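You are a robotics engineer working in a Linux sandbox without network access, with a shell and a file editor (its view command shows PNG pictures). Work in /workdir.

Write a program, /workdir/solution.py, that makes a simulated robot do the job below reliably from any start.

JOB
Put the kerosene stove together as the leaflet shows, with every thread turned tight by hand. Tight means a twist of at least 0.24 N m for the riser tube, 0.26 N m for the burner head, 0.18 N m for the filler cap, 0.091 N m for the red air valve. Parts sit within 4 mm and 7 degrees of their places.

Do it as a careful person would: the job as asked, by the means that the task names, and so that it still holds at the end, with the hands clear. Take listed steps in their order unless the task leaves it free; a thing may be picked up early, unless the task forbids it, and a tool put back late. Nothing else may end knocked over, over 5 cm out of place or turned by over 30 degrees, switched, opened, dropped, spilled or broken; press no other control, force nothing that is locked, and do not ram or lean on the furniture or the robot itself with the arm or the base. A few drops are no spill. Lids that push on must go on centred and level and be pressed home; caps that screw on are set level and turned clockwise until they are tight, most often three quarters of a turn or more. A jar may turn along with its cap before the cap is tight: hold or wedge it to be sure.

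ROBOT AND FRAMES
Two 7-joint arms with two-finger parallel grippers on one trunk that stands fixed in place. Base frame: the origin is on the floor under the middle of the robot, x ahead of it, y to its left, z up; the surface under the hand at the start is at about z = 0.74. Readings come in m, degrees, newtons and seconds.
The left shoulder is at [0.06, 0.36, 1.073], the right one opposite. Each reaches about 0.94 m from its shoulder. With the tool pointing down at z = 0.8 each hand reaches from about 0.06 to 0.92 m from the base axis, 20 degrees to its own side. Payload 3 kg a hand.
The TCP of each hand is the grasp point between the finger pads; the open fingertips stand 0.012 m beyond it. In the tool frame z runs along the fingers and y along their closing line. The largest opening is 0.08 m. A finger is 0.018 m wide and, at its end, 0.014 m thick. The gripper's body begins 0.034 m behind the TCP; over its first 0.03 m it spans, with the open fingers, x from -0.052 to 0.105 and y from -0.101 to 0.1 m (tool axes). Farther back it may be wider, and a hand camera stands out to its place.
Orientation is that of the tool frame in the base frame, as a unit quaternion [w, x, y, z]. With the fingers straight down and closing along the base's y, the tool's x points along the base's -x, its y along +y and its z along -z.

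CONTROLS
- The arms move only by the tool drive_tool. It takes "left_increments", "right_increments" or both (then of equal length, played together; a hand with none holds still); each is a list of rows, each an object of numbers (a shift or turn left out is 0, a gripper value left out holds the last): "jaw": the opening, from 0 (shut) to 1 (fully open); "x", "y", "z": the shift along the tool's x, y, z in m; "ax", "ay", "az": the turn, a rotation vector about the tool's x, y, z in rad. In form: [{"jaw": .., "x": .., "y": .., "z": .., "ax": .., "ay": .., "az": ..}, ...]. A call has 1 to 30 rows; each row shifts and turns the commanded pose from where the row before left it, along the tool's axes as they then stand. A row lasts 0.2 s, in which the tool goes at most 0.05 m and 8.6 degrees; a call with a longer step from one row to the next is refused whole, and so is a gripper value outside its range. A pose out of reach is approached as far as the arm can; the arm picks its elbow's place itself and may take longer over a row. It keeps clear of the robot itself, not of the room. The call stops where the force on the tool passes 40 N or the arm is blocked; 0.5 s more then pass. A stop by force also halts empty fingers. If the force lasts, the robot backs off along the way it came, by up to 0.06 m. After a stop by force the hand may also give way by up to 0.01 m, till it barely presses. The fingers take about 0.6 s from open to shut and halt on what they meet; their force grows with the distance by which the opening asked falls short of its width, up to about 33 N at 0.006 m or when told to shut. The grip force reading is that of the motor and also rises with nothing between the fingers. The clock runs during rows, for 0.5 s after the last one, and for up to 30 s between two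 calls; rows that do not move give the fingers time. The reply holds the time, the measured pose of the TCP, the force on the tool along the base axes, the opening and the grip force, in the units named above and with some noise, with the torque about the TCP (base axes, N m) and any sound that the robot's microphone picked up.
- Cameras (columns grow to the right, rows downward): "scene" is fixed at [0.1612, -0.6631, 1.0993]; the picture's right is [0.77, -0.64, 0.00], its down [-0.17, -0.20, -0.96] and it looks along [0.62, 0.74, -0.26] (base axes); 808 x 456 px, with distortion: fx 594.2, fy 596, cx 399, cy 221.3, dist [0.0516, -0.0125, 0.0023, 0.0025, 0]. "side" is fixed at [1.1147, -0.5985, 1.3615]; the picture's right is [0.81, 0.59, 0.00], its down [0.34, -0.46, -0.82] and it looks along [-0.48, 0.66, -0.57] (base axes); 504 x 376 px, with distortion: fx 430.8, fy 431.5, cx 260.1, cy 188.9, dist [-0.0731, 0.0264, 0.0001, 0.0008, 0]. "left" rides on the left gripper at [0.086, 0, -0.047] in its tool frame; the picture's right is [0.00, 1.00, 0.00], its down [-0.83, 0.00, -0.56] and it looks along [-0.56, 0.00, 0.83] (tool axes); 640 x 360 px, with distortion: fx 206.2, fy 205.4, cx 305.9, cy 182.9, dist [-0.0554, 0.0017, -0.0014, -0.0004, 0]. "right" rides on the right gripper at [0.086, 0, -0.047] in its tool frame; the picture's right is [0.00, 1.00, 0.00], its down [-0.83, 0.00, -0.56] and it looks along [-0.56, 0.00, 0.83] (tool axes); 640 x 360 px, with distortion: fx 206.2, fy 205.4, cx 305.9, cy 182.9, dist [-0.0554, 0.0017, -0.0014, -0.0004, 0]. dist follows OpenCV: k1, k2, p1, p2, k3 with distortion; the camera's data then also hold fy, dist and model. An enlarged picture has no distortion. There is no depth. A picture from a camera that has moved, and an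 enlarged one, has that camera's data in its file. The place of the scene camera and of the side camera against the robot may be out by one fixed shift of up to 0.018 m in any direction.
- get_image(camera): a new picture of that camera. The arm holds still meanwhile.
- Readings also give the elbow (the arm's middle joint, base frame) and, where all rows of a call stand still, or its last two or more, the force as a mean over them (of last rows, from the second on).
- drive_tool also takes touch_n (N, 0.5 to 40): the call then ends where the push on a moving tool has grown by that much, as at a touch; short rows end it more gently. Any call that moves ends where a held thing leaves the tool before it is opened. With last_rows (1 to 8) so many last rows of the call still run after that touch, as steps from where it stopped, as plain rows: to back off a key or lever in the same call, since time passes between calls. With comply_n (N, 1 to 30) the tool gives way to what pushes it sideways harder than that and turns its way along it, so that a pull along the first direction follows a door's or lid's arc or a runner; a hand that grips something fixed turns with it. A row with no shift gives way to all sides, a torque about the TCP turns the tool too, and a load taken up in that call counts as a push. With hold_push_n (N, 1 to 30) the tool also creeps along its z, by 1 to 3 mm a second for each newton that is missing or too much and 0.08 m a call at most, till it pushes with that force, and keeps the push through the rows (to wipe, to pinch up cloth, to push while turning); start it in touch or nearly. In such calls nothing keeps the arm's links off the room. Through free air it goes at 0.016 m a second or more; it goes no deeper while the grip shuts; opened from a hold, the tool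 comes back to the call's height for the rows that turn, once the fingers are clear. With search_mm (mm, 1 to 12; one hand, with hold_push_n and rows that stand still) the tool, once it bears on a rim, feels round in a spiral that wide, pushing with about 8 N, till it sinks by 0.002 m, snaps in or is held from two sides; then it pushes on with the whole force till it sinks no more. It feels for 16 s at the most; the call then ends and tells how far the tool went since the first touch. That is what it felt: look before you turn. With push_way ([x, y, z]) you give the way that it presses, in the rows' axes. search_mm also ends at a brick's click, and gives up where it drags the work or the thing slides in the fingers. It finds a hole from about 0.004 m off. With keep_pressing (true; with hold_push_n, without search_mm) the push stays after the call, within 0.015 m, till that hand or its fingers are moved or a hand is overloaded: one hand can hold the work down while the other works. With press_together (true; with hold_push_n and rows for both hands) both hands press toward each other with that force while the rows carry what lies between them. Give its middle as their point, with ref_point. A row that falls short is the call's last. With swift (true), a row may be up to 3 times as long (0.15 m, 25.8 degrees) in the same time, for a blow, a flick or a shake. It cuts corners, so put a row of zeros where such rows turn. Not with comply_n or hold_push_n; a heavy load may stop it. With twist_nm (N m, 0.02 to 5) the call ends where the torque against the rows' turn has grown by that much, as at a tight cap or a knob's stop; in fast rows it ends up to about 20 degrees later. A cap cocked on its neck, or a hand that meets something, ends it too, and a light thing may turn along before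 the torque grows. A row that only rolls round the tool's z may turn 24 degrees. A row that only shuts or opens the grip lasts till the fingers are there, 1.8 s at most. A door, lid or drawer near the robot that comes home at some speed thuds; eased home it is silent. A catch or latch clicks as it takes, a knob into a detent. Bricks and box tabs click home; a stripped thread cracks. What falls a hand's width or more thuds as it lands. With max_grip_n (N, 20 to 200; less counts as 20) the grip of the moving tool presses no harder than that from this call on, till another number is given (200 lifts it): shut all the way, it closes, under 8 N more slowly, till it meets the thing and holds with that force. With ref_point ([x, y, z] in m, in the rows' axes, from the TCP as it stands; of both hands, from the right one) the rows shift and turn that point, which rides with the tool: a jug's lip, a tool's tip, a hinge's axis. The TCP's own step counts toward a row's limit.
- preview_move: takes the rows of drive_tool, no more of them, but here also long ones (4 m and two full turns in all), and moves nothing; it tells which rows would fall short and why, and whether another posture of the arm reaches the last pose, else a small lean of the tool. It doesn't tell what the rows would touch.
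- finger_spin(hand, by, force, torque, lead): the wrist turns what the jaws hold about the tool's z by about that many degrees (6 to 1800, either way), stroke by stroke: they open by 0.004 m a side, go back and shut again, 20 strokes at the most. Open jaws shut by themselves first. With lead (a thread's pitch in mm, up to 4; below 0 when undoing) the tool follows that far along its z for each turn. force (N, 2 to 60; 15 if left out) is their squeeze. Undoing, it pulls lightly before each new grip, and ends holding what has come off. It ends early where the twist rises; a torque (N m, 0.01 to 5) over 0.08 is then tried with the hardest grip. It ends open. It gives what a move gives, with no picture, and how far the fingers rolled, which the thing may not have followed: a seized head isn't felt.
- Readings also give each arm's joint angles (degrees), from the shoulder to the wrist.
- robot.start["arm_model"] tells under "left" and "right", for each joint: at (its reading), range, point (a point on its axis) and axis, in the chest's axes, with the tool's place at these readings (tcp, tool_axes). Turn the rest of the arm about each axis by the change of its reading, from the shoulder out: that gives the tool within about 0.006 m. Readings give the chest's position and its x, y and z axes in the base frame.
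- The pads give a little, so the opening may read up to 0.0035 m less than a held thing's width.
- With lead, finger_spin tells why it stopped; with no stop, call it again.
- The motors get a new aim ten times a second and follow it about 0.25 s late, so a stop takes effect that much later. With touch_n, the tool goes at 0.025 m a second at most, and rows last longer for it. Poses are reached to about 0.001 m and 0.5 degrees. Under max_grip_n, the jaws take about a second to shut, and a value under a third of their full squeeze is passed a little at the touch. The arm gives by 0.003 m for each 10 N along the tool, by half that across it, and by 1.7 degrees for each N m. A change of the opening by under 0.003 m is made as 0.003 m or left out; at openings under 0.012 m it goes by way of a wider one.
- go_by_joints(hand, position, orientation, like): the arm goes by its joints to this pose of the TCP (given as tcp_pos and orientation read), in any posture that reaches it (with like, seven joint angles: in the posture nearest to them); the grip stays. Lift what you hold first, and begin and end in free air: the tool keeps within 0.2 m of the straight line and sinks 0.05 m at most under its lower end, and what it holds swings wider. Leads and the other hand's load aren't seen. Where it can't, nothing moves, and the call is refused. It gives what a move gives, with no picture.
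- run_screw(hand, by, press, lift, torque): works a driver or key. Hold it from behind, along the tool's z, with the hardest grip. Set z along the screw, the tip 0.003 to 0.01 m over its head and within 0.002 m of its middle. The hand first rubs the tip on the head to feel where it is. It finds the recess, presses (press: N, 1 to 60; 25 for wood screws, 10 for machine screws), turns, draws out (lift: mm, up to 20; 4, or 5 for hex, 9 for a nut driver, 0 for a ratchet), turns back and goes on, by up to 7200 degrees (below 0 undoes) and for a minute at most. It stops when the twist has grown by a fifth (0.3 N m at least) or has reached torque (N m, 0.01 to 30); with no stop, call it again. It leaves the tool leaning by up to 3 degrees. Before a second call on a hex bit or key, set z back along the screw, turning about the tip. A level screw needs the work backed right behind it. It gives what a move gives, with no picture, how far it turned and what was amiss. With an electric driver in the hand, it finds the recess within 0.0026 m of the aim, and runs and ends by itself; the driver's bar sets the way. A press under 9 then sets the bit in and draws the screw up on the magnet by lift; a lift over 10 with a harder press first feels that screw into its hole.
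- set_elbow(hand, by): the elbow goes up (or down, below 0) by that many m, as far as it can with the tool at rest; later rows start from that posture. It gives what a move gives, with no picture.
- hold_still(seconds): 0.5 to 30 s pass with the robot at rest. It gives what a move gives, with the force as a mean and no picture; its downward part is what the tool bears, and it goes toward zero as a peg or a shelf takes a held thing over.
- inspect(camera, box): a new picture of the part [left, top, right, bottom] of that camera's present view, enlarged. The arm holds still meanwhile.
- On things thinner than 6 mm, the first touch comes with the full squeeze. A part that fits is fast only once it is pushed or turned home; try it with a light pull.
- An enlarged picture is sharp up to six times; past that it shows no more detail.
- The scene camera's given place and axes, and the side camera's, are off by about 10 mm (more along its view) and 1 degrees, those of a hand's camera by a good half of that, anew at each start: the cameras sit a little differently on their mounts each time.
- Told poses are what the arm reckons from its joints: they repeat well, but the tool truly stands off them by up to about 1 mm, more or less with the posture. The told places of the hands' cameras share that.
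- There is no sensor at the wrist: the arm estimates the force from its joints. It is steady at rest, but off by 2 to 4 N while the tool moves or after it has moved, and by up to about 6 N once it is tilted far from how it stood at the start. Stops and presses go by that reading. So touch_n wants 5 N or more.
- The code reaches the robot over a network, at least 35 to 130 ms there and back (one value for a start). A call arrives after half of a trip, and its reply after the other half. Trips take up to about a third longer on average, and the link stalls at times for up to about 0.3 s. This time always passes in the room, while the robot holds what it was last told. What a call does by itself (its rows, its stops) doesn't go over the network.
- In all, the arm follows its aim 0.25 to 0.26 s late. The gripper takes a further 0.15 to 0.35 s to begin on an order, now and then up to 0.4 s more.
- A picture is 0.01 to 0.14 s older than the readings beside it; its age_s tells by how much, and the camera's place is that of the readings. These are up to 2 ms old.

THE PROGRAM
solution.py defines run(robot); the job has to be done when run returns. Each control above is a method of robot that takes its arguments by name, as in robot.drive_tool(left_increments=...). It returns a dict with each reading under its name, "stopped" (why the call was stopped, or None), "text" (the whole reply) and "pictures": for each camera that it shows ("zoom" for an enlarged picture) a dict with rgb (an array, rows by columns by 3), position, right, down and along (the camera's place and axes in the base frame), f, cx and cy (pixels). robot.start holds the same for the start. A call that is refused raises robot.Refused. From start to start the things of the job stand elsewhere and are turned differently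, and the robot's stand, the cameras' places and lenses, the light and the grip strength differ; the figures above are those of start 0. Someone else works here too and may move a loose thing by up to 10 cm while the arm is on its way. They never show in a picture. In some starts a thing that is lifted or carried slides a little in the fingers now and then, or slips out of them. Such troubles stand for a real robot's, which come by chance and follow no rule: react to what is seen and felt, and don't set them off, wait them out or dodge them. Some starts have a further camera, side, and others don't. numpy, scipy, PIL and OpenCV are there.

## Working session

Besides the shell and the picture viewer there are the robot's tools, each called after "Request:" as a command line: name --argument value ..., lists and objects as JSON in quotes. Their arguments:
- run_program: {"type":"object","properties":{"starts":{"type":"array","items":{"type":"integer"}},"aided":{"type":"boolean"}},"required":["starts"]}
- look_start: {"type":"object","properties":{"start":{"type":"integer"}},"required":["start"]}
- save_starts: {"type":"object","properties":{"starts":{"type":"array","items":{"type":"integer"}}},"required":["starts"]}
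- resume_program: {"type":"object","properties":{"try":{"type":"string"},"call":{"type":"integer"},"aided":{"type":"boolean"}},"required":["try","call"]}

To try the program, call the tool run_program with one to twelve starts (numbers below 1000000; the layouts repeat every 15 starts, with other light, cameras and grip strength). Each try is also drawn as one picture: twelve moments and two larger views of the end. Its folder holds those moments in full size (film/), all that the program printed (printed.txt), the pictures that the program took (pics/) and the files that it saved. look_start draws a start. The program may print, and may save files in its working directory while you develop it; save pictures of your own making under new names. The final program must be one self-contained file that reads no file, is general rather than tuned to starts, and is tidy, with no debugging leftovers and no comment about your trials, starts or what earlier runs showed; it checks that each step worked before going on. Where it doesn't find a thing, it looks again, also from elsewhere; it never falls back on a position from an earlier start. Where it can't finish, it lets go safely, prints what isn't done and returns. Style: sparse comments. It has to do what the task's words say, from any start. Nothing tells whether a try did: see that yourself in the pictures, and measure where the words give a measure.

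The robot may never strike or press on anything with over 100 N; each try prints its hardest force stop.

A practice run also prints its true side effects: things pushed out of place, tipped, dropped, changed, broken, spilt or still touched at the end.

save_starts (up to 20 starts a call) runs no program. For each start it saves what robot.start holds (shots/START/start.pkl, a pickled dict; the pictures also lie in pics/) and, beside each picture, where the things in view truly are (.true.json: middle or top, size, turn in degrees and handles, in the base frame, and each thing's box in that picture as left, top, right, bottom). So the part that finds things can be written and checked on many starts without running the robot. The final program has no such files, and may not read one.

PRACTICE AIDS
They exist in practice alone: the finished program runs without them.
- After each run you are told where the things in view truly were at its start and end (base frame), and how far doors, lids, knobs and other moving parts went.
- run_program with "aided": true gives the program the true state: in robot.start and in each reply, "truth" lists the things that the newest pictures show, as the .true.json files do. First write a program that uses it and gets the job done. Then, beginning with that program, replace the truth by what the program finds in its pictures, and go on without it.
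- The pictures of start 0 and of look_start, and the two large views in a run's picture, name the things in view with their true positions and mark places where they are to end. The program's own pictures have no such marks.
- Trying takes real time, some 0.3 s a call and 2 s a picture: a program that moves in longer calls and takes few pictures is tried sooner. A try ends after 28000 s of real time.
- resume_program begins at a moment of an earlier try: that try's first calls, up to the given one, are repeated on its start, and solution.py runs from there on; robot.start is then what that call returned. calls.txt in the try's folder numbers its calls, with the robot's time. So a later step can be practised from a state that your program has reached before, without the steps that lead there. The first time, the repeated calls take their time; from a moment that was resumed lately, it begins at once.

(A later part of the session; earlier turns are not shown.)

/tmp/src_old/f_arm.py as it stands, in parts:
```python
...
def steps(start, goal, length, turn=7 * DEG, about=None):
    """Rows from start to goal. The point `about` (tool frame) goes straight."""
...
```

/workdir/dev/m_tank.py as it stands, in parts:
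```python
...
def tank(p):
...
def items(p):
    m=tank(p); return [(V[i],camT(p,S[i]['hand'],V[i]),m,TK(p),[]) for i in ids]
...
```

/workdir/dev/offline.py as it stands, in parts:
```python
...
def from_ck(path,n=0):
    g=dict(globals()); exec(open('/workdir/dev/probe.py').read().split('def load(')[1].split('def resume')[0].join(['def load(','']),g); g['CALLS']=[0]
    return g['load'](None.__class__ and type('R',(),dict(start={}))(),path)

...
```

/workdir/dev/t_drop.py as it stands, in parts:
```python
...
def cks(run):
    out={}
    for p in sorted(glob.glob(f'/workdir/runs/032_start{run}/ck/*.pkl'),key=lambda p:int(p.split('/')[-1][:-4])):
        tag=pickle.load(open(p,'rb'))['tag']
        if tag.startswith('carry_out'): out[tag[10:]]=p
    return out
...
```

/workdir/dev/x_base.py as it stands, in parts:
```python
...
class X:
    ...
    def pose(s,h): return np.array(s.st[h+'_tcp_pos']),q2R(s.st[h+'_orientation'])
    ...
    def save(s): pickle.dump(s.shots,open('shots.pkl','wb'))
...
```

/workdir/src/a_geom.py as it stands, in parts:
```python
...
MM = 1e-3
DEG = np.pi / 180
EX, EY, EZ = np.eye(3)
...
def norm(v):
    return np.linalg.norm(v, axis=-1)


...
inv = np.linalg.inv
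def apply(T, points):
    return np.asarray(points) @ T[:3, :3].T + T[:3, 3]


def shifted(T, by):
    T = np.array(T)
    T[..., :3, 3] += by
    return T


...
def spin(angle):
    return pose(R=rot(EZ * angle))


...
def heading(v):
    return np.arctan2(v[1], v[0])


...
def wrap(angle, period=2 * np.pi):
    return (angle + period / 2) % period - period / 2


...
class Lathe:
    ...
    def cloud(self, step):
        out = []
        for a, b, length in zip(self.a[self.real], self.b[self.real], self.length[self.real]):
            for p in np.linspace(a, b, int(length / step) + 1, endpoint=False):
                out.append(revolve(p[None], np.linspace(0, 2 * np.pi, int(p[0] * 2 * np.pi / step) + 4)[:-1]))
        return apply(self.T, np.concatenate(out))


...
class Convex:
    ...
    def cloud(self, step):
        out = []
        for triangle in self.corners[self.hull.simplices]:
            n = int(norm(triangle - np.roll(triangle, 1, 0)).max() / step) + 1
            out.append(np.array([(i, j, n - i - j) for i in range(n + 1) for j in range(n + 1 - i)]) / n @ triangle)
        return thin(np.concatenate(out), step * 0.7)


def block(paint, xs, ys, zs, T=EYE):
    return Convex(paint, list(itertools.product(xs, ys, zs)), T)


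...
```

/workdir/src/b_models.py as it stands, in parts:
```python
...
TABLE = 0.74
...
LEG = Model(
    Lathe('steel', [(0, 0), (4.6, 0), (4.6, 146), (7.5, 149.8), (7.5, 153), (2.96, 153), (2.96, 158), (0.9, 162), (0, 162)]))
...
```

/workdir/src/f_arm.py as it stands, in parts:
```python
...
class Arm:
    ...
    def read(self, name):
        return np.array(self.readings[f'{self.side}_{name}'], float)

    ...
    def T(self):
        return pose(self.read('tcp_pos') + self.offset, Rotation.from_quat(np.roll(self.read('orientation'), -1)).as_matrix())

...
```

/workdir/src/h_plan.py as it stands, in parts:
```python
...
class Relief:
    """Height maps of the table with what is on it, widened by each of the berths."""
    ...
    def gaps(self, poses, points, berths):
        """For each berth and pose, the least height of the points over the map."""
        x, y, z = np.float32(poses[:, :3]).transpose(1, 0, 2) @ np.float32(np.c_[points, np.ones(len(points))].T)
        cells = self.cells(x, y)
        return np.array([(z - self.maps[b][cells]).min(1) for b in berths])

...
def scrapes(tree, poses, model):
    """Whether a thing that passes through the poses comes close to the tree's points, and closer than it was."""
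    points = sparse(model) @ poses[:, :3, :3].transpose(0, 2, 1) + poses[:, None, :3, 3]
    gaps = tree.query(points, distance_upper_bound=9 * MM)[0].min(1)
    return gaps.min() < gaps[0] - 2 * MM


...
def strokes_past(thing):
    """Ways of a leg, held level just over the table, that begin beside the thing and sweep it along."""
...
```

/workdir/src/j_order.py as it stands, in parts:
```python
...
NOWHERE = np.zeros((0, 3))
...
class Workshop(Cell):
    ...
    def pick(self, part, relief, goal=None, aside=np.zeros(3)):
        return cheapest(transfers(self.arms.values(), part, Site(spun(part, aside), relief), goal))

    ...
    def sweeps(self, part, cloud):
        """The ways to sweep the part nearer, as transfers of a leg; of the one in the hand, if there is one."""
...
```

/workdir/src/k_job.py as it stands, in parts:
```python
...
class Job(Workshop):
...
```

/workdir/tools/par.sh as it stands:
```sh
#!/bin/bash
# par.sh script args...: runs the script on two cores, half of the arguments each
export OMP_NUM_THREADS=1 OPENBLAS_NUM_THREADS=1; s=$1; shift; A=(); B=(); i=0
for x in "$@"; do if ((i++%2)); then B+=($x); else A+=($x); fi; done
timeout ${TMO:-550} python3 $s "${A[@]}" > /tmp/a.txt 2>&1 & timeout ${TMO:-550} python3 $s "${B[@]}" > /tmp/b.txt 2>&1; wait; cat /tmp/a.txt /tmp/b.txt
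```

```bash
cd /workdir && cat dev/t_rake.py; cat tools/lib.py; grep -h " leaflet " runs/035_start100/log.txt | tail -n 1; grep CHECKPOINT runs/035_start100/log.txt | head -40; cat src/e_kin.py
```

```text
# offline: puts the part of a step beyond reach and sees whether the planner gets it back
__name__='x'; import sys; ARGS=sys.argv[1:]; sys.argv=['x']; exec(open('/workdir/dev/t_drop.py').read())
def push(self,p):
    part=PART[0]; self.use(p.arm); p.arm.jaw(0); self.reach(shifted(p.source,backing(p.source)*STAND_OFF),p.pick)
    way=unit((p.goal-p.source)[:3,3]); tip=(p.source[:3,3]+p.source[:3,2]*8*MM)*[1,1,0]
    part.T=pushed(part,tip+.026*way,.06*way)[-1]; put(p.arm,p.pick); p.arm.move(shifted(p.goal,EZ*.07)); LOG.append('push')
def sweep(self,part,leg,pick):
    T=leg.T; self.pick_up(leg,pick); q=self.arm.q; plan=cheapest(self.sweeps(part,self.world.cloud(part,leg)))
    if not plan: raise Mishap('no sweep in hand')
    self.reach(shifted(plan.source@inv(self.grip),EZ*.04),plan.pick); put(self.arm,plan.place); self.arm.move(shifted(self.arm.T,EZ*.04))
    part.T=plan.goal@inv(plan.source)@part.T
    LOG.append(f'SWEEP {leg.name} {self.arm.side[0]} p{self.grasp.pitch/DEG:.0f} h{self.grasp.G[2,3]/MM:.0f} e{self.grasp.G[0,3]/MM:.0f} to {(part.middle[:2]/MM).round()}')
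    self.travel(q); release(self,pick.source); leg.attach(self.world.block)
def nudge(self,part):
    PART[0]=part; p=self.plan_push(part); self.push(p) if p else self.rake(part)
PART=[None]; Workshop.push=push; Workshop.sweep=sweep; Workshop.nudge=nudge
def far_case(seed):
    rng=np.random.default_rng(seed); run=87+seed%12; C=cks(run); names=list(C)[:10]; name=names[(seed//12*3+seed)%len(names)]
    job=from_ck(C[name]); w=job.world; step=next(s for s in job.steps.values() if s.part.name==name); part=step.part
    if part.T is None: return None
    part.base=None; tree=cKDTree(w.cloud(part))
    for k in range(5000):
        p=np.array([rng.uniform(.9,1.01),rng.uniform(-.5,.3),0]); R=spin(rng.uniform(0,6.28))@part.rests[rng.integers(len(part.rests))]
        T=shifted(R,p-apply(R,part.model.centre)*[1,1,0]+EZ*TABLE); P=apply(T,part.model.cloud)
        far=min(norm(p[:2]-a.chain.shoulder[:2]) for a in job.arms.values()); L=apply(inv(w.leaflet.T),P)
        if tree.query(P)[0].min()>1*MM and (L[:,0].max()<0 or abs(L[:,1]).min()>.21) and far>.9: break
    part.T=T; part.dropped=True
    return job,step,f'{seed} r{run} {name} at {(p[:2]/MM).round()} far {far/MM:.0f} gap {tree.query(P)[0].min()/MM:.0f} tilt {np.arccos(np.clip(T[2,2],-1,1))/DEG:.0f}'
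for seed in map(int,ARGS):
    c=far_case(seed)
    if c:
        job,step,text=c; LOG.clear(); t0=time.time(); Job.tighten=lambda *a:None
        ok=_p(job,job.carry_out,step,tries=2); back=_p(job,job.return_block,tries=1)
        print('ok  ' if ok else 'FAIL','' if back else 'BLOCK',text,f'{time.time()-t0:.0f}s','; '.join(LOG),flush=True)
import pickle,sys,os,glob,json
sys.path.insert(0,'/workdir/tools')
from montage import mont
def load_src(g,upto='z'):
    for f in sorted(glob.glob('/workdir/src/*.py')):
        if os.path.basename(f)[0]<=upto: exec(compile(open(f).read(),f,'exec'),g)
load_src(globals(),os.environ.get('UPTO','y'))
np.set_printoptions(precision=2,suppress=True,linewidth=170)
def shots(run):
    S=pickle.load(open(f'{run}/shots.pkl','rb'))
    for s in S:
        if s['rgb'].ndim<3: s['rgb']=cv2.imdecode(s['rgb'],1)
    return S
def overlay(view,things,others=(),k=1,crop=None,gamma=0.75,spacing=4):
    im=(255*(view.rgb[:,:,::-1]/255.)**gamma).astype('uint8')
    im=cv2.resize(im,None,fx=k,fy=k,interpolation=cv2.INTER_CUBIC); allp=[]
    for i,(m,T) in enumerate(things):
        _,px,_=outline(view,m,T,[t for j,t in enumerate(things) if j!=i]+list(others),spacing); allp.append(px)
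        for u,v in (px+0.5)*k-0.5: cv2.circle(im,(int(round(u*4)),int(round(v*4))),4,[(255,0,255),(0,255,0),(0,255,255)][i%3],-1,cv2.LINE_AA,2)
    if crop:
        px=allp[0]
        if len(px)==0: return cv2.resize(im,(crop,crop))
        c=((px.min(0)+px.max(0))/2+0.5)*k; w=int(np.ptp(px,axis=0).max()*k*1.15)+8
        im=cv2.resize(cv2.getRectSubPix(im,(w,w),(float(c[0]),float(c[1]))),(crop,crop),interpolation=cv2.INTER_AREA)
    return im
def cropped(view,things,size=380,others=(),gamma=0.75):
    _,px,_=outline(view,*things[0])
    k=1 if len(px)==0 else float(np.clip(size/(np.ptp(px,axis=0).max()*1.15+4),0.5,6))
    return overlay(view,things,others,k,size,gamma,spacing=max(1.5,9/k))
def param_fit(items,p,sig,widths=(4,3,2,1.3,1,1),say=True):
    """items(p) -> list of (view, camT, model, T, others); p dict of params; sig dict of prior sigmas"""
    keys=list(sig); p0=dict(p); p=dict(p)
    def geom(p,fix=None):
        out=[]
        for n,(view,camT,model,T,others) in enumerate(items(p)):
            view.T=camT
            step=fix[n][0] if fix else 4*view.pixel_size(apply(T,model.solids[0].centre))
            P,tg,ow,keep=model.edges(apply(inv(T),view.eye),step)
            P=apply(T,P); px=view.project(P)
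            if fix:
                out.append(px[fix[n][1]] if len(px)==len(fix[n][1]) else None); continue
            keep=keep&view.inside(px)
            keep[keep]=~hidden(P[keep]+0.15e-3*ow[keep]@T[:3,:3].T,view.eye,[(model,T),*others])
            al=unit(view.project(P[keep]+1e-4*tg[keep]@T[:3,:3].T)-px[keep])
            out.append((step,keep,px[keep],al[:,::-1]*[1,-1],view))
        return out
    for w in widths:
        G=geom(p); cr=[g[4].crossings(g[2],g[3],3*w+1) if len(g[2]) else (np.zeros((0,3)),)*2 for g in G]
        off=np.concatenate([c[0] for c in cr]); st=np.concatenate([c[1] for c in cr]); J=[]
        for k in keys:
            e=sig[k]*1e-4; q=dict(p); q[k]+=e
            J.append(np.concatenate([((a-g[2])*g[3]).sum(1)/e if a is not None else np.zeros(len(g[2])) for a,g in zip(geom(q,G),G)]))
        J=np.array(J).T; K=np.diag([1/sig[k]**2 for k in keys]); dr=np.array([p[k]-p0[k] for k in keys]); x=np.zeros(len(keys))
        for _ in range(6):
            L=st*np.exp(-.5*((off-(J@x)[:,None])/w)**2); L/=L.sum(1,keepdims=True)+.25
            H=.3/w**2*(J.T*L.sum(1))@J+K; x=np.linalg.solve(H,.3/w**2*J.T@(L*off).sum(1)-K@dr)
        for k,d in zip(keys,x): p[k]+=d
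    sd=np.sqrt(np.diag(np.linalg.inv(H)))
    qs=[(c[1]*np.exp(-.5*(c[0]/1.2)**2)).max(1).mean() if len(c[0]) else 0 for c in cr]
    if say: print(', '.join(f'{k}={p[k]:.2f}'+(f'({s:.1f})' if s>0.15 else '') for k,s in zip(keys,sd))); print('q',np.array(qs))
    geom(p)
    return p
def shots2(run):
    run=run if '/' in str(run) else glob.glob(f'/workdir/runs/{int(run):03d}_*')[0]
    S=[]
    with open(f'{run}/shots.pk','rb') as f:
        while True:
            try: S.append(pickle.load(f))
            except EOFError: break
    for s in S: s['rgb']=cv2.imdecode(s['rgb'],1)
    return S
dbg=lambda *a,**k: print(*a)
def loadview(p):
    d=pickle.load(open(p,'rb')); T=d['T']
    v=View(dict(rgb=d['rgb'],right=T[:3,0],down=T[:3,1],along=T[:3,2],position=T[:3,3],f=d['f'][0],fy=d['f'][1],cx=d['c'][0],cy=d['c'][1],dist=d['dist']))
    v.T=T; v.tool=d['tool']; v.table_tone=d['tone']; v.blinds=[(hand_in_view(round(d['opening'],4)),v.tool)]
    return v,d
TRUTH=lambda t: None
#53 72s/186 leaflet 274.39641033206135 [0.97 0.02 0.74] -12.0 (([968.42, 7.24, 740.07]), -12.21516466622903) 
#0 0s/0 CHECKPOINT calibrate 
#7 5s/8 CHECKPOINT calibrate 
#14 11s/16 CHECKPOINT survey 
#60 79s/216 CHECKPOINT prepare 
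#97 155s/362 CHECKPOINT return_block 
#97 155s/362 CHECKPOINT carry_out strainer 
#183 322s/539 CHECKPOINT return_block 
#183 322s/539 CHECKPOINT carry_out filler cap 
#215 372s/592 CHECKPOINT tighten filler cap 
#295 503s/746 CHECKPOINT return_block 
#295 503s/746 CHECKPOINT carry_out air valve 
#342 590s/848 CHECKPOINT tighten air valve 
#437 750s/1074 CHECKPOINT return_block 
#437 750s/1074 CHECKPOINT carry_out plunger 
#481 826s/1154 CHECKPOINT return_block 
#481 826s/1154 CHECKPOINT carry_out riser tube 
#523 885s/1226 CHECKPOINT tighten riser tube 
#632 1045s/1476 CHECKPOINT return_block 
#632 1045s/1476 CHECKPOINT carry_out spirit cup 
#666 1097s/1542 CHECKPOINT return_block 
#666 1097s/1542 CHECKPOINT carry_out burner head 
#705 1159s/1602 CHECKPOINT tighten burner head 
#802 1317s/1828 CHECKPOINT return_block 
#802 1317s/1828 CHECKPOINT carry_out inner flame cap 
#865 1420s/1931 CHECKPOINT return_block 
#886 1456s/1976 CHECKPOINT carry_out outer flame cap 
#929 1526s/2053 CHECKPOINT return_block 
#929 1526s/2053 CHECKPOINT carry_out wind guard 
#995 1638s/2177 CHECKPOINT return_block 
#995 1638s/2177 CHECKPOINT carry_out leg 1 
#1037 1709s/2268 CHECKPOINT return_block 
#1037 1709s/2268 CHECKPOINT carry_out leg 2 
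#1072 1762s/2338 CHECKPOINT return_block 
#1072 1762s/2338 CHECKPOINT carry_out leg 3 
#1113 1829s/2428 CHECKPOINT return_block 
#1113 1829s/2428 CHECKPOINT carry_out pan ring 
#1156 1901s/2505 CHECKPOINT return_block 
#1156 1901s/2505 CHECKPOINT park 


# ---------------------------------------------------------------- the arm's kinematics

DOWN = np.diag([-1.0, 1.0, -1.0])
EASY_POSTURE = np.array([0, 35, 0, 90, 0, 60, -45]) * DEG
POSTURE_WEIGHT = np.array([0.0, 0.0, 1.0, 0.0, 0.5, 0.0, 0.0])

# balls that fill the forearm: from the wrist toward the elbow, along the wrist's axis, toward the hand, and their radius
FOREARM = np.array([(0, -10, 0, 44), (0, 35, 0, 44), (0, 85, 0, 44), (0, 0, 44, 44), (55, 88, 0, 38), (110, 78, 0, 38),
                    (165, 50, 0, 46), (215, 10, 0, 54), (270, 0, 0, 56), (330, 0, 0, 62)]) * MM
UNDERSIDE = np.array([np.sin(a) * bearing(b) - np.cos(a) * EZ for a, n in ((0, 1), (0.7, 7), (1.4, 11))
                      for b in np.arange(n) * 2 * np.pi / n])


def aimed(yaw, pitch=0.0):
    """Tool axes, fingers down. The camera faces `yaw`; a positive pitch leans the fingers that way."""
    return rot(EZ * yaw) @ DOWN @ rot(-EY * pitch)


class Chain:
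    """The joints of one arm. All methods take many postures at once."""

    def __init__(self, told, chest):
        self.zero = np.array(told['at']) * DEG
        self.points = apply(chest, told['point'])
        self.axes = unit(told['axis']) @ chest[:3, :3].T
        self.tool = chest @ pose(told['tcp'], Rotation.from_matrix(np.array(told['tool_axes']).T).as_matrix())
        self.low, self.high = np.array(told['range']).T * DEG + np.array([[4 * DEG], [-4 * DEG]])
        self.low[[3, 5]] = np.maximum(self.low[[3, 5]], [29 * DEG, 12 * DEG])  # stay off the stretched elbow and wrist
        self.shoulder = self.points[1]

    def may_reach(self, goals):
        """A quick test by the length of the arm."""
        wrist = apply(inv(self.tool), self.points[4])
        shoulder = np.einsum('...ji,...j->...i', goals[..., :3, :3], self.shoulder - goals[..., :3, 3])
        span = np.hypot(norm(shoulder[..., :2]) - norm(wrist[:2]), shoulder[..., 2] - wrist[2])
        return span < norm(self.points[[1, 4]] - self.points[3]).sum()

    def forward(self, q):
        """Tool poses, and the points and axes of the joints."""
        R, p = np.tile(np.eye(3), (len(q), 1, 1)), np.zeros((len(q), 3))
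        points, axes = [], []
        for k, (point, axis) in enumerate(zip(self.points, self.axes)):
            points.append(p + R @ point)
            axes.append(R @ axis)
            K, a = np.cross(np.eye(3), axis), (q[:, k] - self.zero[k])[:, None, None]
            R = R @ (np.eye(3) + np.sin(a) * K + (1 - np.cos(a)) * (K @ K))
            p = points[-1] - R @ point
        T = np.tile(EYE, (len(q), 1, 1))
        T[:, :3, :3], T[:, :3, 3] = R, p
        return T @ self.tool, np.stack(points, 1), np.stack(axes, 1)

    def forearm(self, q):
        """Points on the underside of the forearm and the wrist."""
        _, points, axes = self.forward(q)
        inward = -np.sign(self.shoulder[1])  # the arms are mirror images
        frame = np.stack([axes[:, 4], inward * axes[:, 5], np.cross(axes[:, 5], axes[:, 6])], 1)
        frame[:, ::2] *= np.sign(((points[:, 3::3] - points[:, 5:6]) * frame[:, ::2]).sum(2, keepdims=True))
        centres = points[:, 5:6] + FOREARM[:, :3] @ frame
        return (centres[:, :, None] + FOREARM[:, 3, None, None] * UNDERSIDE).reshape(len(q), -1, 3)

    def follow(self, goals, q, rounds=25, ease=0.0):
        """Postures near q that reach the goals, and whether they do."""
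        q = np.array(q)
        for k in range(rounds + 1):
            T, points, axes = self.forward(q)
            miss = np.c_[goals[:, :3, 3] - T[:, :3, 3], 0.3 * rotvec(goals[:, :3, :3] @ T[:, :3, :3].transpose(0, 2, 1))]
            if k == rounds or (not ease and np.abs(miss).max() < 0.05 * MM):
                return q, norm(miss) < 0.7 * MM
            J = np.concatenate([np.cross(axes, T[:, None, :3, 3] - points), 0.3 * axes], 2)
            miss *= np.minimum(1, 0.1 / np.maximum(norm(miss), 1e-9))[:, None]
            crowded = np.maximum(self.low + 0.3 - q, 0) - np.maximum(q - self.high + 0.3, 0)
            wish = (POSTURE_WEIGHT * (EASY_POSTURE - q) + 6 * crowded) * ease * (k < rounds - 8)
            free = np.ones_like(q)
            for _ in range(2):
                Jf = J * free[..., None]
                rest = miss - np.einsum('nji,nj->ni', Jf, wish)
                push = np.linalg.solve(Jf.transpose(0, 2, 1) @ Jf + 1e-4 * np.eye(6), rest[..., None])
                step = (Jf @ push)[..., 0] + wish * free
                free = free * ~(((q <= self.low) & (step < 0)) | ((q >= self.high) & (step > 0)))
            q = np.clip(q + step * np.minimum(1, 0.35 / np.maximum(np.abs(step).max(1), 1e-9))[:, None], self.low, self.high)

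    def solve(self, goals):
        """Easy postures for the goals, and whether they reach them."""
        goals = np.asarray(goals)
        q = np.tile(EASY_POSTURE, (len(goals), 1))
        wrist = goals[:, :3, 3] - 0.2 * goals[:, :3, 2] - self.shoulder
        ahead = self.forward(q[:1])[0][0, :3, 3] - self.shoulder
        q[:, 0] += np.sign(self.axes[0, 2]) * wrap(heading(wrist.T) - heading(ahead))
        T, _, axes = self.forward(q)
        twist = Rotation.from_matrix(T[:, :3, :3].transpose(0, 2, 1) @ goals[:, :3, :3]).as_quat()
        q[:, 6] += wrap(2 * np.arctan2(twist[:, 2], twist[:, 3])) * np.sign(axes[0, 6] @ T[0, :3, 2])
        return self.follow(goals, np.clip(q, self.low, self.high), 32, 0.15)

    def strain(self, q):
        """Zero for a comfortable posture, about one at a joint's end."""
        slack = np.minimum(q - self.low, self.high - q)
        return (np.maximum(1 - slack / (22 * DEG), 0) ** 2).sum(-1)
```

```bash
cd /workdir && cat > dev/t_130.py <<'E'
import sys; A=sys.argv[1:]; sys.argv=['x']; exec(open('/workdir/dev/t_rake.py').read())
for yaw in map(int,A):
    job=from_ck('/workdir/runs/035_start100/ck/666.pkl'); w=job.world; part=w.burner; step=job.steps[part]
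    w.block.T=pose([.82,-.195,TABLE])@spin(-90*DEG); w.tank.T=pose([.696,.17,TABLE])@spin(5*DEG*19)
    rest=min(part.rests,key=lambda T:abs(T[2,2]+.5)); R=spin(yaw*DEG)@rest
    part.T=shifted(R,np.array([.948,-.225,0])-apply(R,(part.model.low+part.model.high)/2)*[1,1,0]+EZ*TABLE); part.dropped=True
    LOG.clear(); t0=time.time(); Job.tighten=lambda *a:None
    gap=cKDTree(w.cloud(part)).query(apply(part.T,part.model.cloud))[0].min()
    free=job.pick(part,Relief(w.cloud(part,*[t for t in w.things if t is not w.leaflet]))); nol=job.pick(part,Relief(NOWHERE))
    ok=_p(job,job.carry_out,step,tries=1)
    print(yaw,'axis',part.T[:3,2].round(2),f'gap {gap/MM:.0f}',bool(free),bool(nol),ok,f'{time.time()-t0:.0f}s','; '.join(LOG),flush=True)
if 0 in map(int,A): print([(round(np.arccos(T[2,2])/DEG),round(apply(T,(part.model.low+part.model.high)/2)[2]/MM)) for T in part.rests],flush=True)
E
TMO=400 tools/par.sh dev/t_130.py 0 45 90 135 180 225 270 315
```

```text
0 axis [0. 0. 1.] gap 1 False True True 17s make way burner head [block]; shift block [820, -195] [775, -150] -35 []; SWEEP leg 3 r p40 h131 e-2 to [ 834. -172.]; relay burner head r4.7 to [ 0.68 -0.35] tilt 57
90 axis [0. 0. 1.] gap 2 True True True 41s relay burner head r21.5 to [ 0.66 -0.04] tilt 137; relay burner head r3.3 to [ 0.67 -0.14] tilt 57
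180 axis [0. 0. 1.] gap 1 True True True 10s make way burner head [block]; shift block [820, -195] [805, -105] -35 []; relay burner head r5.7 to [ 0.78 -0.38] tilt 67
270 axis [-0.68  0.   -0.73] gap 1 False True False 1s MISHAP the burner head cannot be reached
[(0, 30), (57, 24), (137, 25), (180, 30)]
45 axis [0. 0. 1.] gap 7 True True True 28s make way burner head [block]; shift block [820, -195] [790, -120] -35 []; relay burner head r9.7 to [ 0.64 -0.32] tilt 77
135 axis [0. 0. 1.] gap 1 True True True 43s relay burner head r21.5 to [ 0.66 -0.08] tilt 137; relay burner head r4.2 to [ 0.67 -0.15] tilt 67
225 axis [-0.48  0.48 -0.73] gap 2 False False False 1s MISHAP the burner head cannot be reached
315 axis [0. 0. 1.] gap 2 False False True 17s make way burner head [block]; shift block [820, -195] [775, -150] -35 []; SWEEP leg 3 r p40 h131 e-2 to [ 833. -173.]; relay burner head r4.0 to [ 0.67 -0.08] tilt 67
```

```bash
cd /workdir && sed -i 's/abs(T\[2,2\]+.5)/abs(T[2,2]-.5)/; s/    LOG.clear(); t0/    axis=part.T[:3,2].round(2); LOG.clear(); t0/; s/part.T\[:3,2\].round(2),f/axis,f/' dev/t_130.py && TMO=400 tools/par.sh dev/t_130.py 0 45 90 135 180 225 270 315; python3 - <<'E'
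from PIL import Image
im=Image.open('/workdir/runs/041_start130/film.png'); im.crop((340,680,560,920)).resize((880,960),Image.LANCZOS).save('/workdir/view/b130.png')
E
```

```text
0 axis [ 0.   -0.83  0.55] gap 4 False False False 6s MISHAP the burner head cannot be reached
90 axis [ 0.83 -0.    0.55] gap 1 False True False 1s MISHAP the burner head cannot be reached
180 axis [0.   0.83 0.55] gap 1 False False True 13s make way burner head [block]; shift block [820, -195] [775, -150] -35 []; SWEEP leg 3 r p40 h131 e-2 to [ 834. -171.]; relay burner head r4.2 to [ 0.67 -0.08] tilt 57
270 axis [-0.83  0.    0.55] gap 1 True True True 3s make way burner head [block]; shift block [820, -195] [805, -105] -35 []; (burner head 2.4/-20)
[(0, 30), (57, 24), (137, 25), (180, 30)]
45 axis [ 0.59 -0.59  0.55] gap 1 False False True 11s make way burner head [block]; shift block [820, -195] [775, -150] -35 []; SWEEP leg 3 r p40 h131 e-2 to [ 834. -172.]; (burner head 3.0/-60)
135 axis [0.59 0.59 0.55] gap 1 True True True 6s make way burner head [block]; shift block [820, -195] [745, -195] 0 []; relay burner head r6.6 to [ 0.77 -0.49] tilt 57
225 axis [-0.59  0.59  0.55] gap 1 False False True 6s make way burner head [block]; shift block [820, -195] [775, -150] -35 []; SWEEP leg 3 r p40 h131 e-2 to [ 833. -173.]; (burner head 2.6/-70)
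315 axis [-0.59 -0.59  0.55] gap 5 True True True 6s relay burner head r2.5 to [ 0.66 -0.06] tilt 0
```

```bash
cd /workdir && TMO=560 tools/par.sh dev/t_rake.py $(seq 0 47) | cut -c1-260
```

```text
ok    0 r87 strainer at [989. 230.] far 938 gap 90 tilt 0 15s shift block [819, -395] [819, -185] 15 [inner flame cap]; relay inner flame cap r1.6 to [0.6  0.14] tilt 0; SWEEP leg 1 l p40 h131 e-2 to [879. 171.]; shift block [819, -185] [819, -395] -15 []
ok    2 r89 air valve at [947.   7.] far 954 gap 21 tilt 90 55s make way air valve [tank]; shift tank [743, 116] [773, 341] 0 [pan ring]; relay pan ring l3.2 to [0.72 0.57] tilt 0; SWEEP leg 1 l p40 h131 e-2 to [883. -57.]; make way air valve [block]; shift bl
ok    4 r91 riser tube at [ 967. -199.] far 921 gap 29 tilt 0 17s make way riser tube [block]; shift block [812, -313] [662, -478] 0 []; SWEEP leg 3 r p40 h131 e-2 to [ 931. -163.]; make way riser tube [burner head]; relay burner head r1.7 to [0.63 0.21] tilt 
ok    6 r93 burner head at [ 959. -225.] far 909 gap 80 tilt 137 39s relay burner head r22.2 to [ 0.63 -0.11] tilt 137; relay burner head r3.9 to [ 0.67 -0.17] tilt 67
ok    8 r95 outer flame cap at [ 940. -132.] far 909 gap 4 tilt 90 8s make way outer flame cap [tank]; shift tank [673, -48] [748, 162] 0 []; SWEEP leg 3 r p40 h131 e-2 to [ 865. -229.]; make way outer flame cap [block]; shift block [795, -339] [795, -399] 0 [
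ok    10 r97 strainer at [1005. -334.] far 946 gap 176 tilt 90 24s make way strainer [burner head]; relay burner head r1.1 to [ 0.72 -0.14] tilt 0; SWEEP leg 1 r p40 h131 e-2 to [ 942. -433.]; relay strainer r3.9 to [ 0.78 -0.36] tilt 76; (strainer 1.6/30)
ok    12 r87 spirit cup at [ 960. -415.] far 901 gap 86 tilt 0 15s make way spirit cup [block]; shift block [819, -395] [819, -275] -15 []; SWEEP leg 1 r p40 h131 e-2 to [ 869. -339.]; make way spirit cup [block]; shift block [819, -275] [789, -275] -15 []; sh
ok    14 r89 inner flame cap at [ 991. -211.] far 943 gap 48 tilt 90 13s make way inner flame cap [block]; shift block [821, -198] [776, -123] 0 []; SWEEP leg 3 r p40 h131 e-2 to [ 881. -152.]; make way inner flame cap [block]; shift block [776, -123] [791, -3
ok    16 r91 wind guard at [ 962. -155.] far 925 gap 16 tilt 90 8s make way wind guard [tank]; shift tank [676, -5] [706, 115] 0 []; SWEEP leg 3 r p40 h131 e-2 to [ 888. -257.]; make way wind guard [block]; shift block [814, -313] [709, -298] 0 []; (wind guard
ok    18 r93 filler cap at [944.  74.] far 929 gap 38 tilt 90 24s make way filler cap [tank]; shift tank [786, 178] [816, 283] -35 []; SWEEP leg 1 l p40 h131 e-2 to [904. 193.]; make way filler cap [tank]; shift tank [816, 283] [681, 268] 0 []; relay filler ca
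ok    20 r95 plunger at [ 931. -131.] far 900 gap 22 tilt 0 1s (plunger 2.8/-40)
ok    22 r97 spirit cup at [ 992. -459.] far 937 gap 193 tilt 0 4s SWEEP leg 3 r p40 h131 e-2 to [ 896. -377.]
ok    24 r87 strainer at [962. -44.] far 956 gap 15 tilt 90 24s shift block [819, -395] [669, -395] 35 [plunger, riser tube, spirit cup, outer flame cap]; relay plunger r1.1 to [ 0.63 -0.6 ] tilt 0; relay riser tube r4.1 to [ 0.63 -0.45] tilt 90; relay spirit 
ok    26 r89 air valve at [919. -57.] far 911 gap 58 tilt 90 53s make way air valve [tank]; shift tank [743, 116] [698, 221] 15 []; SWEEP leg 1 l p40 h131 e-2 to [875. -82.]; make way air valve [block]; shift block [821, -198] [671, -3] 35 [spirit cup]; relay 
ok    28 r91 riser tube at [ 968. -487.] far 917 gap 115 tilt 90 9s SWEEP leg 3 r p40 h131 e-2 to [ 879. -409.]; relay riser tube r4.6 to [ 0.76 -0.49] tilt 90; (riser tube 1.8/50)
ok    30 r93 burner head at [953. 114.] far 926 gap 23 tilt 0 11s make way burner head [tank]; shift tank [785, 179] [665, 329] 0 [spirit cup]; relay spirit cup l1.3 to [ 0.63 -0.14] tilt 0; SWEEP leg 1 l p40 h131 e-2 to [883. 210.]
ok    32 r95 outer flame cap at [918. -42.] far 914 gap 20 tilt 0 8s shift block [795, -339] [735, -309] 15 []; SWEEP leg 1 l p40 h131 e-2 to [795. -67.]; make way outer flame cap [tank]; shift tank [673, -48] [658, 87] 0 []; shift block [735, -309] [795, -339
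FAIL  34 r97 strainer at [999. -83.] far 979 gap 75 tilt 0 37s make way strainer [block]; MISHAP the block cannot be moved aside; make way strainer [block]; MISHAP the block cannot be moved aside
ok    36 r87 spirit cup at [945.  26.] far 946 gap 26 tilt 0 14s shift block [819, -395] [654, -395] 15 [outer flame cap]; relay outer flame cap r0.6 to [0.62 0.09] tilt 0; SWEEP leg 1 l p50 h137 e-2 to [904. 137.]; (spirit cup 1.7/-30); shift block [654, -395
ok    38 r89 inner flame cap at [1003. -468.] far 949 gap 199 tilt 90 7s SWEEP leg 3 r p40 h131 e-2 to [ 911. -383.]; (inner flame cap 2.7/40)
FAIL  40 r91 wind guard at [976. 238.] far 924 gap 13 tilt 0 7s MISHAP the wind guard cannot be reached; MISHAP the wind guard cannot be reached
ok    42 r93 filler cap at [ 985. -149.] far 949 gap 33 tilt 0 26s make way filler cap [block]; shift block [824, -194] [719, -449] -35 []; SWEEP leg 3 r p50 h137 e-2 to [ 973. -270.]; SWEEP leg 3 r p40 h131 e-2 to [ 904. -376.]; make way filler cap [block]; s
ok    44 r95 plunger at [ 979. -484.] far 927 gap 134 tilt 0 17s make way plunger [burner head]; relay burner head r1.2 to [ 0.63 -0.28] tilt 0; SWEEP leg 3 r p40 h131 e-2 to [ 887. -399.]
ok    46 r97 spirit cup at [1000. -438.] far 943 gap 190 tilt 0 5s SWEEP leg 3 r p40 h131 e-2 to [ 904. -357.]
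ok    1 r88 filler cap at [956. 260.] far 902 gap 20 tilt 149 15s relay filler cap l21.7 to [0.78 0.44] tilt 149; relay filler cap l3.6 to [0.72 0.45] tilt 90
FAIL  3 r90 plunger at [ 957. -155.] far 920 gap 11 tilt 80 7s MISHAP the plunger cannot be reached; MISHAP the plunger cannot be reached
ok    5 r92 spirit cup at [ 974. -451.] far 919 gap 101 tilt 90 8s SWEEP leg 3 r p40 h131 e-2 to [ 916. -401.]; relay spirit cup r2.9 to [ 0.78 -0.44] tilt 90
ok    7 r94 inner flame cap at [969. 218.] far 920 gap 4 tilt 180 10s make way inner flame cap [outer flame cap]; relay outer flame cap l0.8 to [0.7  0.48] tilt 0; SWEEP leg 1 l p50 h137 e-2 to [933. 338.]; relay inner flame cap l6.5 to [0.72 0.35] tilt 100; (
ok    9 r96 wind guard at [979. 232.] far 928 gap 62 tilt 90 8s SWEEP leg 1 l p40 h131 e-2 to [873. 181.]; (wind guard 1.8/70)
ok    11 r98 filler cap at [956.  30.] far 955 gap 25 tilt 90 26s make way filler cap [tank]; shift tank [726, -10] [756, 260] 0 [riser tube, pan ring]; relay riser tube l0.6 to [0.72 0.55] tilt 0; relay pan ring l3.2 to [0.8  0.45] tilt 0; SWEEP leg 1 l p40 h
ok    13 r88 burner head at [ 990. -434.] far 933 gap 110 tilt 57 12s SWEEP leg 3 r p40 h131 e-2 to [ 894. -353.]; make way burner head [block]; shift block [823, -295] [778, -190] -35 []; (burner head 1.6/40); shift block [778, -190] [823, -295] 35 []
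ok    15 r90 outer flame cap at [ 963. -383.] far 903 gap 85 tilt 0 8s SWEEP leg 1 r p40 h131 e-2 to [ 896. -329.]; make way outer flame cap [block]; shift block [827, -272] [827, -137] 0 []; shift block [827, -137] [826, -272] 0 []
ok    17 r92 strainer at [ 993. -371.] far 933 gap 102 tilt 180 27s make way strainer [wind guard]; relay wind guard r1.2 to [0.63 0.28] tilt 0; SWEEP leg 3 r p40 h131 e-2 to [ 970. -284.]; SWEEP leg 3 r p40 h131 e-2 to [ 934. -249.]; make way strainer [block]
ok    19 r94 air valve at [934.  75.] far 919 gap 43 tilt 0 16s make way air valve [outer flame cap]; relay outer flame cap l0.8 to [0.75 0.57] tilt 0; SWEEP leg 1 l p40 h131 e-2 to [813.  44.]; (air valve 4.5/-10)
ok    21 r96 riser tube at [969. 285.] far 912 gap 118 tilt 0 5s SWEEP leg 1 l p40 h131 e-2 to [865. 230.]
ok    23 r98 burner head at [924.  73.] far 910 gap 42 tilt 137 23s SWEEP leg 1 l p40 h131 e-2 to [846.  28.]; make way burner head [tank]; shift tank [722, -8] [632, -38] 0 [spirit cup]; relay spirit cup l1.3 to [0.7  0.27] tilt 0; relay burner head l4.1 to [
ok    25 r88 filler cap at [ 987. -403.] far 928 gap 114 tilt 0 11s SWEEP leg 3 r p50 h137 e-2 to [ 921. -348.]; make way filler cap [block]; shift block [823, -295] [793, -235] 0 [burner head]; relay burner head r1.1 to [ 0.7  -0.46] tilt 0; shift block [793,
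ok    27 r90 plunger at [ 977. -249.] far 924 gap 95 tilt 80 38s make way plunger [block]; shift block [826, -272] [826, -152] 0 [spirit cup]; relay spirit cup r2.8 to [ 0.64 -0.51] tilt 0; SWEEP leg 3 r p40 h131 e-2 to [ 941. -214.]; make way plunger [block];
ok    29 r92 spirit cup at [968. 286.] far 911 gap 52 tilt 180 15s shift block [860, -177] [845, -57] 0 []; SWEEP leg 1 l p40 h131 e-2 to [861. 237.]; relay spirit cup l8.6 to [0.63 0.38] tilt 100; shift block [845, -57] [860, -177] 0 []
ok    31 r94 inner flame cap at [ 999. -446.] far 943 gap 187 tilt 0 7s SWEEP leg 1 r p40 h131 e-2 to [ 908. -360.]
ok    33 r96 wind guard at [949. -45.] far 943 gap 3 tilt 0 14s make way wind guard [tank]; shift tank [697, 36] [712, 261] 0 [pan ring]; relay pan ring l3.2 to [0.74 0.51] tilt 0; SWEEP leg 1 l p50 h137 e-2 to [879. -96.]; make way wind guard [block]; shift b
ok    35 r98 filler cap at [ 937. -133.] far 906 gap 25 tilt 0 35s make way filler cap [block, plunger, wind guard, burner head]; make way burner head [block]; shift block [716, -241] [671, -241] 0 []; relay burner head r2.6 to [ 0.75 -0.46] tilt 0; relay wind
ok    37 r88 burner head at [ 935. -140.] far 902 gap 14 tilt 137 18s make way burner head [tank]; shift tank [729, 5] [639, 185] 0 [spirit cup]; relay spirit cup r1.3 to [ 0.7  -0.39] tilt 0; SWEEP leg 3 r p40 h131 e-2 to [ 890. -218.]; make way burner head [
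ok    39 r90 outer flame cap at [ 973. -330.] far 913 gap 95 tilt 180 14s make way outer flame cap [block]; shift block [827, -272] [827, -227] 0 []; SWEEP leg 1 r p40 h131 e-2 to [ 937. -295.]; make way outer flame cap [block]; shift block [827, -227] [812, -
ok    41 r92 strainer at [ 993. -220.] far 944 gap 60 tilt 180 32s make way strainer [block]; shift block [860, -177] [860, -12] -35 [outer flame cap]; make way outer flame cap [plunger]; relay plunger r1.1 to [ 0.69 -0.42] tilt 0; relay outer flame cap r2.0 t
ok    43 r94 air valve at [ 972. -465.] far 918 gap 179 tilt 0 7s SWEEP leg 1 r p40 h131 e-2 to [ 887. -384.]; (air valve 2.4/30)
ok    45 r96 riser tube at [956. 123.] far 927 gap 28 tilt 90 22s make way riser tube [tank]; shift tank [696, 37] [696, 292] 15 [pan ring]; relay pan ring l3.2 to [0.69 0.55] tilt 0; SWEEP leg 1 l p40 h131 e-2 to [893. 222.]; make way riser tube [tank]; shift
ok    47 r98 burner head at [1006. -243.] far 954 gap 51 tilt 0 15s make way burner head [block, wind guard]; relay wind guard r1.3 to [ 0.76 -0.45] tilt 0; shift block [716, -241] [671, -376] 0 []; SWEEP leg 1 r p40 h131 e-2 to [ 933. -346.]; (burner head 1.8
```

```bash
cd /workdir && cat > dev/t_foot.py <<'E'
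# offline: a part has rolled against the leaflet's foot
import sys; A=sys.argv[1:]; sys.argv=['x']; exec(open('/workdir/dev/t_rake.py').read())
def foot_case(seed):
    rng=np.random.default_rng(1000+seed); run=87+seed%12; C=cks(run); names=list(C)[:10]; name=names[(seed//12*3+seed)%len(names)]
    job=from_ck(C[name]); w=job.world; step=next(s for s in job.steps.values() if s.part.name==name); part=step.part
    if part.T is None: return None
    part.base=None; tree=cKDTree(w.cloud(part,w.leaflet)); lying=[r for r in part.rests if abs(r[2,2])<.9]
    for k in range(500):
        R=spin(rng.uniform(0,6.28))@lying[rng.integers(len(lying))]; P=apply(R,part.model.cloud)
        T=w.leaflet.T@shifted(R,[-(P[:,0]-P[:,2]*.72).max()-rng.uniform(-1,3)*MM,rng.uniform(-.22,.22),0])
        if tree.query(apply(T,part.model.cloud))[0].min()>3*MM: break
    part.T=T; part.dropped=True; p=part.middle; far=min(norm(p[:2]-a.chain.shoulder[:2]) for a in job.arms.values())
    return job,step,f'{seed} r{run} {name} at {(p[:2]/MM).round()} far {far/MM:.0f} axis {T[:3,2].round(1)}'
def why(job,part):
    w=job.world; cloud=w.cloud(part,*[t for t in w.things if t is not w.leaflet]); relief=Relief(cloud); tree=cKDTree(cloud); C=collections.Counter()
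    far=lambda point: max(min(norm(point[:2]-a.chain.shoulder[:2]) for a in job.arms.values()),0.8)
    for way in strokes_past(part):
        gain=far(part.middle)-far(apply(way[-1]@inv(way[0]),part.middle))
        if abs(wrap(heading(-way[0,:3,2])))<1.6 and gain>-.005: C[(gain>.02,relief.gaps(way,LEG.cloud,[0]).min()>0,not scrapes(tree,way@inv(way[0])@part.T,part.model))]+=1
    return {''.join('gls'[i] if b else '-' for i,b in enumerate(k)):v for k,v in C.items()},len(job.sweeps(part,cloud))
for seed in map(int,A):
    c=foot_case(seed)
    if c:
        job,step,text=c; LOG.clear(); t0=time.time(); Job.tighten=lambda *a:None
        ok=_p(job,job.carry_out,step,tries=2); back=_p(job,job.return_block,tries=1)
        print('ok  ' if ok else 'FAIL','' if back else 'BLOCK',text,f'{time.time()-t0:.0f}s',*(('; '.join(LOG)[:70],) if ok else ('; '.join(LOG)[-150:],why(job,step.part))),flush=True)
E
TMO=560 tools/par.sh dev/t_foot.py $(seq 0 47) | cut -c1-330
```

```text
FAIL  0 r87 strainer at [ 963. -194.] far 918 axis [-0.  1. -0.] 5s MISHAP the strainer cannot be reached; MISHAP the strainer cannot be reached ({'--s': 55, 'g-s': 231, 'gls': 4, '-ls': 2}, 0)
ok    2 r89 air valve at [942. 163.] far 904 axis [0.5 0.8 0. ] 14s make way air valve [tank]; shift tank [743, 116] [698, 341] 0 [pan rin
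ok    4 r91 riser tube at [1002. -193.] far 957 axis [ 0.1 -1.  -0. ] 39s make way riser tube [block, burner head]; make way burner head [tank];
ok    6 r93 burner head at [994. -25.] far 992 axis [0.6 0.5 0.6] 24s make way burner head [block]; shift block [824, -194] [734, -299] -15 
ok    8 r95 outer flame cap at [ 945. -167.] far 906 axis [ 0.9 -0.5 -0. ] 9s make way outer flame cap [block, tank]; shift tank [673, -48] [748, 13
ok    10 r97 strainer at [988. 411.] far 930 axis [ 0.4 -0.9  0. ] 17s make way strainer [pan ring]; relay pan ring l3.7 to [0.82 0.27] tilt 
ok    12 r87 spirit cup at [ 960. -187.] far 916 axis [ 1.   0.2 -0. ] 11s make way spirit cup [tank]; shift tank [654, -161] [624, -26] 0 []; SW
FAIL  14 r89 inner flame cap at [933. 229.] far 883 axis [0.2 1.  0. ] 3s MISHAP the inner flame cap cannot be reached; MISHAP the inner flame cap cannot be reached ({'--s': 58, 'g-s': 223, '-ls': 4, 'gls': 3}, 0)
ok    16 r91 wind guard at [975. -83.] far 956 axis [ 1.  0. -0.] 11s make way wind guard [tank]; shift tank [676, -5] [661, 115] 0 []; SWEE
ok    18 r93 filler cap at [953. 226.] far 903 axis [-0.7  0.7 -0. ] 9s make way filler cap [tank]; shift tank [786, 178] [636, 343] 15 []; SW
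ok    20 r95 plunger at [ 944. -194.] far 900 axis [-0.5  0.9  0.2] 18s make way plunger [block]; shift block [795, -339] [840, -414] -35 [bur
ok    22 r97 spirit cup at [962. 244.] far 910 axis [-0.1 -1.   0. ] 4s push; relay spirit cup l8.2 to [0.75 0.58] tilt 90
ok    24 r87 strainer at [993.  98.] far 969 axis [ 0.9  0.3 -0. ] 17s shift block [819, -395] [819, -185] 15 [inner flame cap]; relay inner 
ok    26 r89 air valve at [986. -87.] far 965 axis [ 0.9 -0.3 -0. ] 30s make way air valve [block]; shift block [821, -198] [716, -348] -35 []
ok    28 r91 riser tube at [954.  51.] far 946 axis [-0.9 -0.5 -0. ] 35s make way riser tube [tank]; shift tank [675, -6] [690, 219] -15 [pan r
ok    30 r93 burner head at [969. 107.] far 944 axis [ 0.7  0.1 -0.7] 56s make way burner head [tank]; shift tank [785, 179] [785, 344] 0 [pan r
ok    32 r95 outer flame cap at [935. 173.] far 895 axis [-0.7 -0.7  0. ] 1s push; (outer flame cap 2.3/50)
FAIL  34 r97 strainer at [993. 381.] far 933 axis [-0.3 -1.   0. ] 3s MISHAP the strainer cannot be reached; MISHAP the strainer cannot be reached ({'--s': 46, 'g-s': 237, 'gls': 3, '-ls': 4}, 0)
ok    36 r87 spirit cup at [975. -75.] far 958 axis [ 1.   0.2 -0. ] 14s make way spirit cup [tank]; shift tank [654, -161] [639, -356] 0 [oute
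ok    38 r89 inner flame cap at [973.   8.] far 979 axis [0.8 0.6 0. ] 27s make way inner flame cap [block, tank]; shift tank [743, 116] [713, 13
ok    40 r91 wind guard at [951.  67.] far 938 axis [-0.8 -0.6 -0. ] 10s make way wind guard [tank]; shift tank [676, -5] [661, -170] 0 []; SWE
ok    42 r93 filler cap at [966. 195.] far 921 axis [ 0.7  0.7 -0. ] 15s make way filler cap [tank]; shift tank [786, 178] [786, 373] 0 [pan ri
ok    44 r95 plunger at [ 955. -273.] far 899 axis [ 0.1 -1.   0.2] 16s make way plunger [block]; shift block [795, -339] [840, -159] -15 [bur
ok    46 r97 spirit cup at [967. 273.] far 911 axis [ 0.4 -0.9  0. ] 3s push; relay spirit cup l4.3 to [0.65 0.53] tilt 90
ok    1 r88 filler cap at [956. 139.] far 923 axis [-0.3  0.4 -0.9] 16s make way filler cap [tank]; shift tank [730, 5] [715, -40] 0 [inner fl
FAIL  3 r90 plunger at [895.  78.] far 882 axis [ 0.9 -0.4  0.2] 15s relay outer flame cap l0.7 to [0.78 0.42] tilt 0; shift tank [660, 45] [630, -15] -35 []; MISHAP a pose is out of reach; MISHAP a pose is out of reach ({'--s': 35, 'g-s': 198, '-ls': 29, 'gls': 47}, 73)
ok    5 r92 spirit cup at [951. -41.] far 946 axis [ 0.3 -1.  -0. ] 19s make way spirit cup [tank]; shift tank [709, 52] [709, 202] 0 []; SWEE
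FAIL  7 r94 inner flame cap at [974. 258.] far 919 axis [ 0.4 -0.9 -0. ] 2s MISHAP the inner flame cap cannot be reached; MISHAP the inner flame cap cannot be reached ({'--s': 53, 'g-s': 224, '-ls': 8, 'gls': 3}, 0)
FAIL  9 r96 wind guard at [968.  -6.] far 974 axis [ 1.  0. -0.] 17s 0; MISHAP the wind guard cannot be reached; make way wind guard [tank]; shift tank [742, 261] [742, 261] 0 []; MISHAP the wind guard cannot be reached ({'--s': 26, 'g-s': 241, '-ls': 21, 'gls': 61}, 47)
FAIL  11 r98 filler cap at [993. -69.] far 977 axis [ 1.   0.3 -0. ] 23s ed; make way filler cap [tank]; shift tank [726, 95] [726, 95] 0 []; MISHAP the filler cap cannot be reached; shift block [746, -301] [716, -241] 0 [] ({'--s': 51, 'g-s': 247, 'gls': 7, '-ls': 7}, 4)
ok    13 r88 burner head at [946. -55.] far 937 axis [-0.8 -0.2  0.6] 20s make way burner head [tank]; shift tank [729, 5] [744, 230] 0 [pan rin
ok    15 r90 outer flame cap at [902. 164.] far 865 axis [ 0.8  0.7 -0. ] 5s make way outer flame cap [tank]; shift tank [661, 43] [691, -2] 0 []; 
ok    17 r92 strainer at [987.  87.] far 966 axis [-0.7 -0.7  0.2] 16s make way strainer [tank]; shift tank [711, 51] [666, -9] 0 [plunger]; 
ok    19 r94 air valve at [976. 186.] far 932 axis [ 1.  -0.2 -0. ] 9s make way air valve [outer flame cap]; relay outer flame cap l0.8 to [0
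ok    21 r96 riser tube at [1007.  170.] far 966 axis [ 0.8  0.6 -0. ] 14s SWEEP leg 1 l p50 h137 e-2 to [988. 292.]; SWEEP leg 1 l p40 h131 e-2 
ok    23 r98 burner head at [959. 229.] far 908 axis [ 0.6  0.4 -0.7] 34s relay burner head l17.9 to [0.76 0.25] tilt 137; relay burner head l4.
ok    25 r88 filler cap at [ 960. -135.] far 928 axis [-0.5 -0.2 -0.9] 13s make way filler cap [block, tank]; shift tank [730, 5] [700, 95] -35 [
ok    27 r90 plunger at [911.  90.] far 893 axis [ 0.2 -1.   0.2] 13s make way plunger [tank, outer flame cap]; relay outer flame cap l0.7 t
ok    29 r92 spirit cup at [ 931. -141.] far 898 axis [-1.  -0.3 -0. ] 5s make way spirit cup [block]; shift block [860, -177] [815, -387] 0 [wi
FAIL  31 r94 inner flame cap at [973. 276.] far 916 axis [-0.9  0.4  0. ] 2s MISHAP the inner flame cap cannot be reached; MISHAP the inner flame cap cannot be reached ({'--s': 46, 'g-s': 227, '-ls': 7, 'gls': 6, '---': 2}, 0)
ok    33 r96 wind guard at [985. 119.] far 956 axis [-0.9 -0.3  0. ] 18s make way wind guard [tank]; shift tank [697, 36] [727, 336] 0 [pan rin
ok    35 r98 filler cap at [964. 309.] far 905 axis [ 0.5  0.3 -0.9] 5s push; push; relay filler cap l5.7 to [0.75 0.55] tilt 90
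ok    37 r88 burner head at [949. -36.] far 947 axis [ 0.6  0.3 -0.7] 63s make way burner head [tank]; shift tank [729, 5] [729, 215] 0 [pan rin
ok    39 r90 outer flame cap at [902. 107.] far 880 axis [-0.7 -0.7 -0. ] 7s push; make way outer flame cap [tank]; shift tank [661, 43] [676, -47]
ok    41 r92 strainer at [971.  21.] far 972 axis [-0.7 -0.6  0.2] 23s make way strainer [tank]; shift tank [711, 51] [786, 306] 0 [air valve
ok    43 r94 air valve at [975. 154.] far 938 axis [ 0.9 -0.5 -0. ] 14s make way air valve [tank, outer flame cap]; relay outer flame cap l0.8
ok    45 r96 riser tube at [973.  27.] far 972 axis [-0.9 -0.4  0. ] 26s make way riser tube [tank]; shift tank [696, 37] [666, 247] -15 [pan r
ok    47 r98 burner head at [966. 161.] far 927 axis [-0.3  0.6 -0.7] 8s SWEEP leg 3 l p50 h137 e-2 to [945. 283.]; relay burner head l4.1 to [
```

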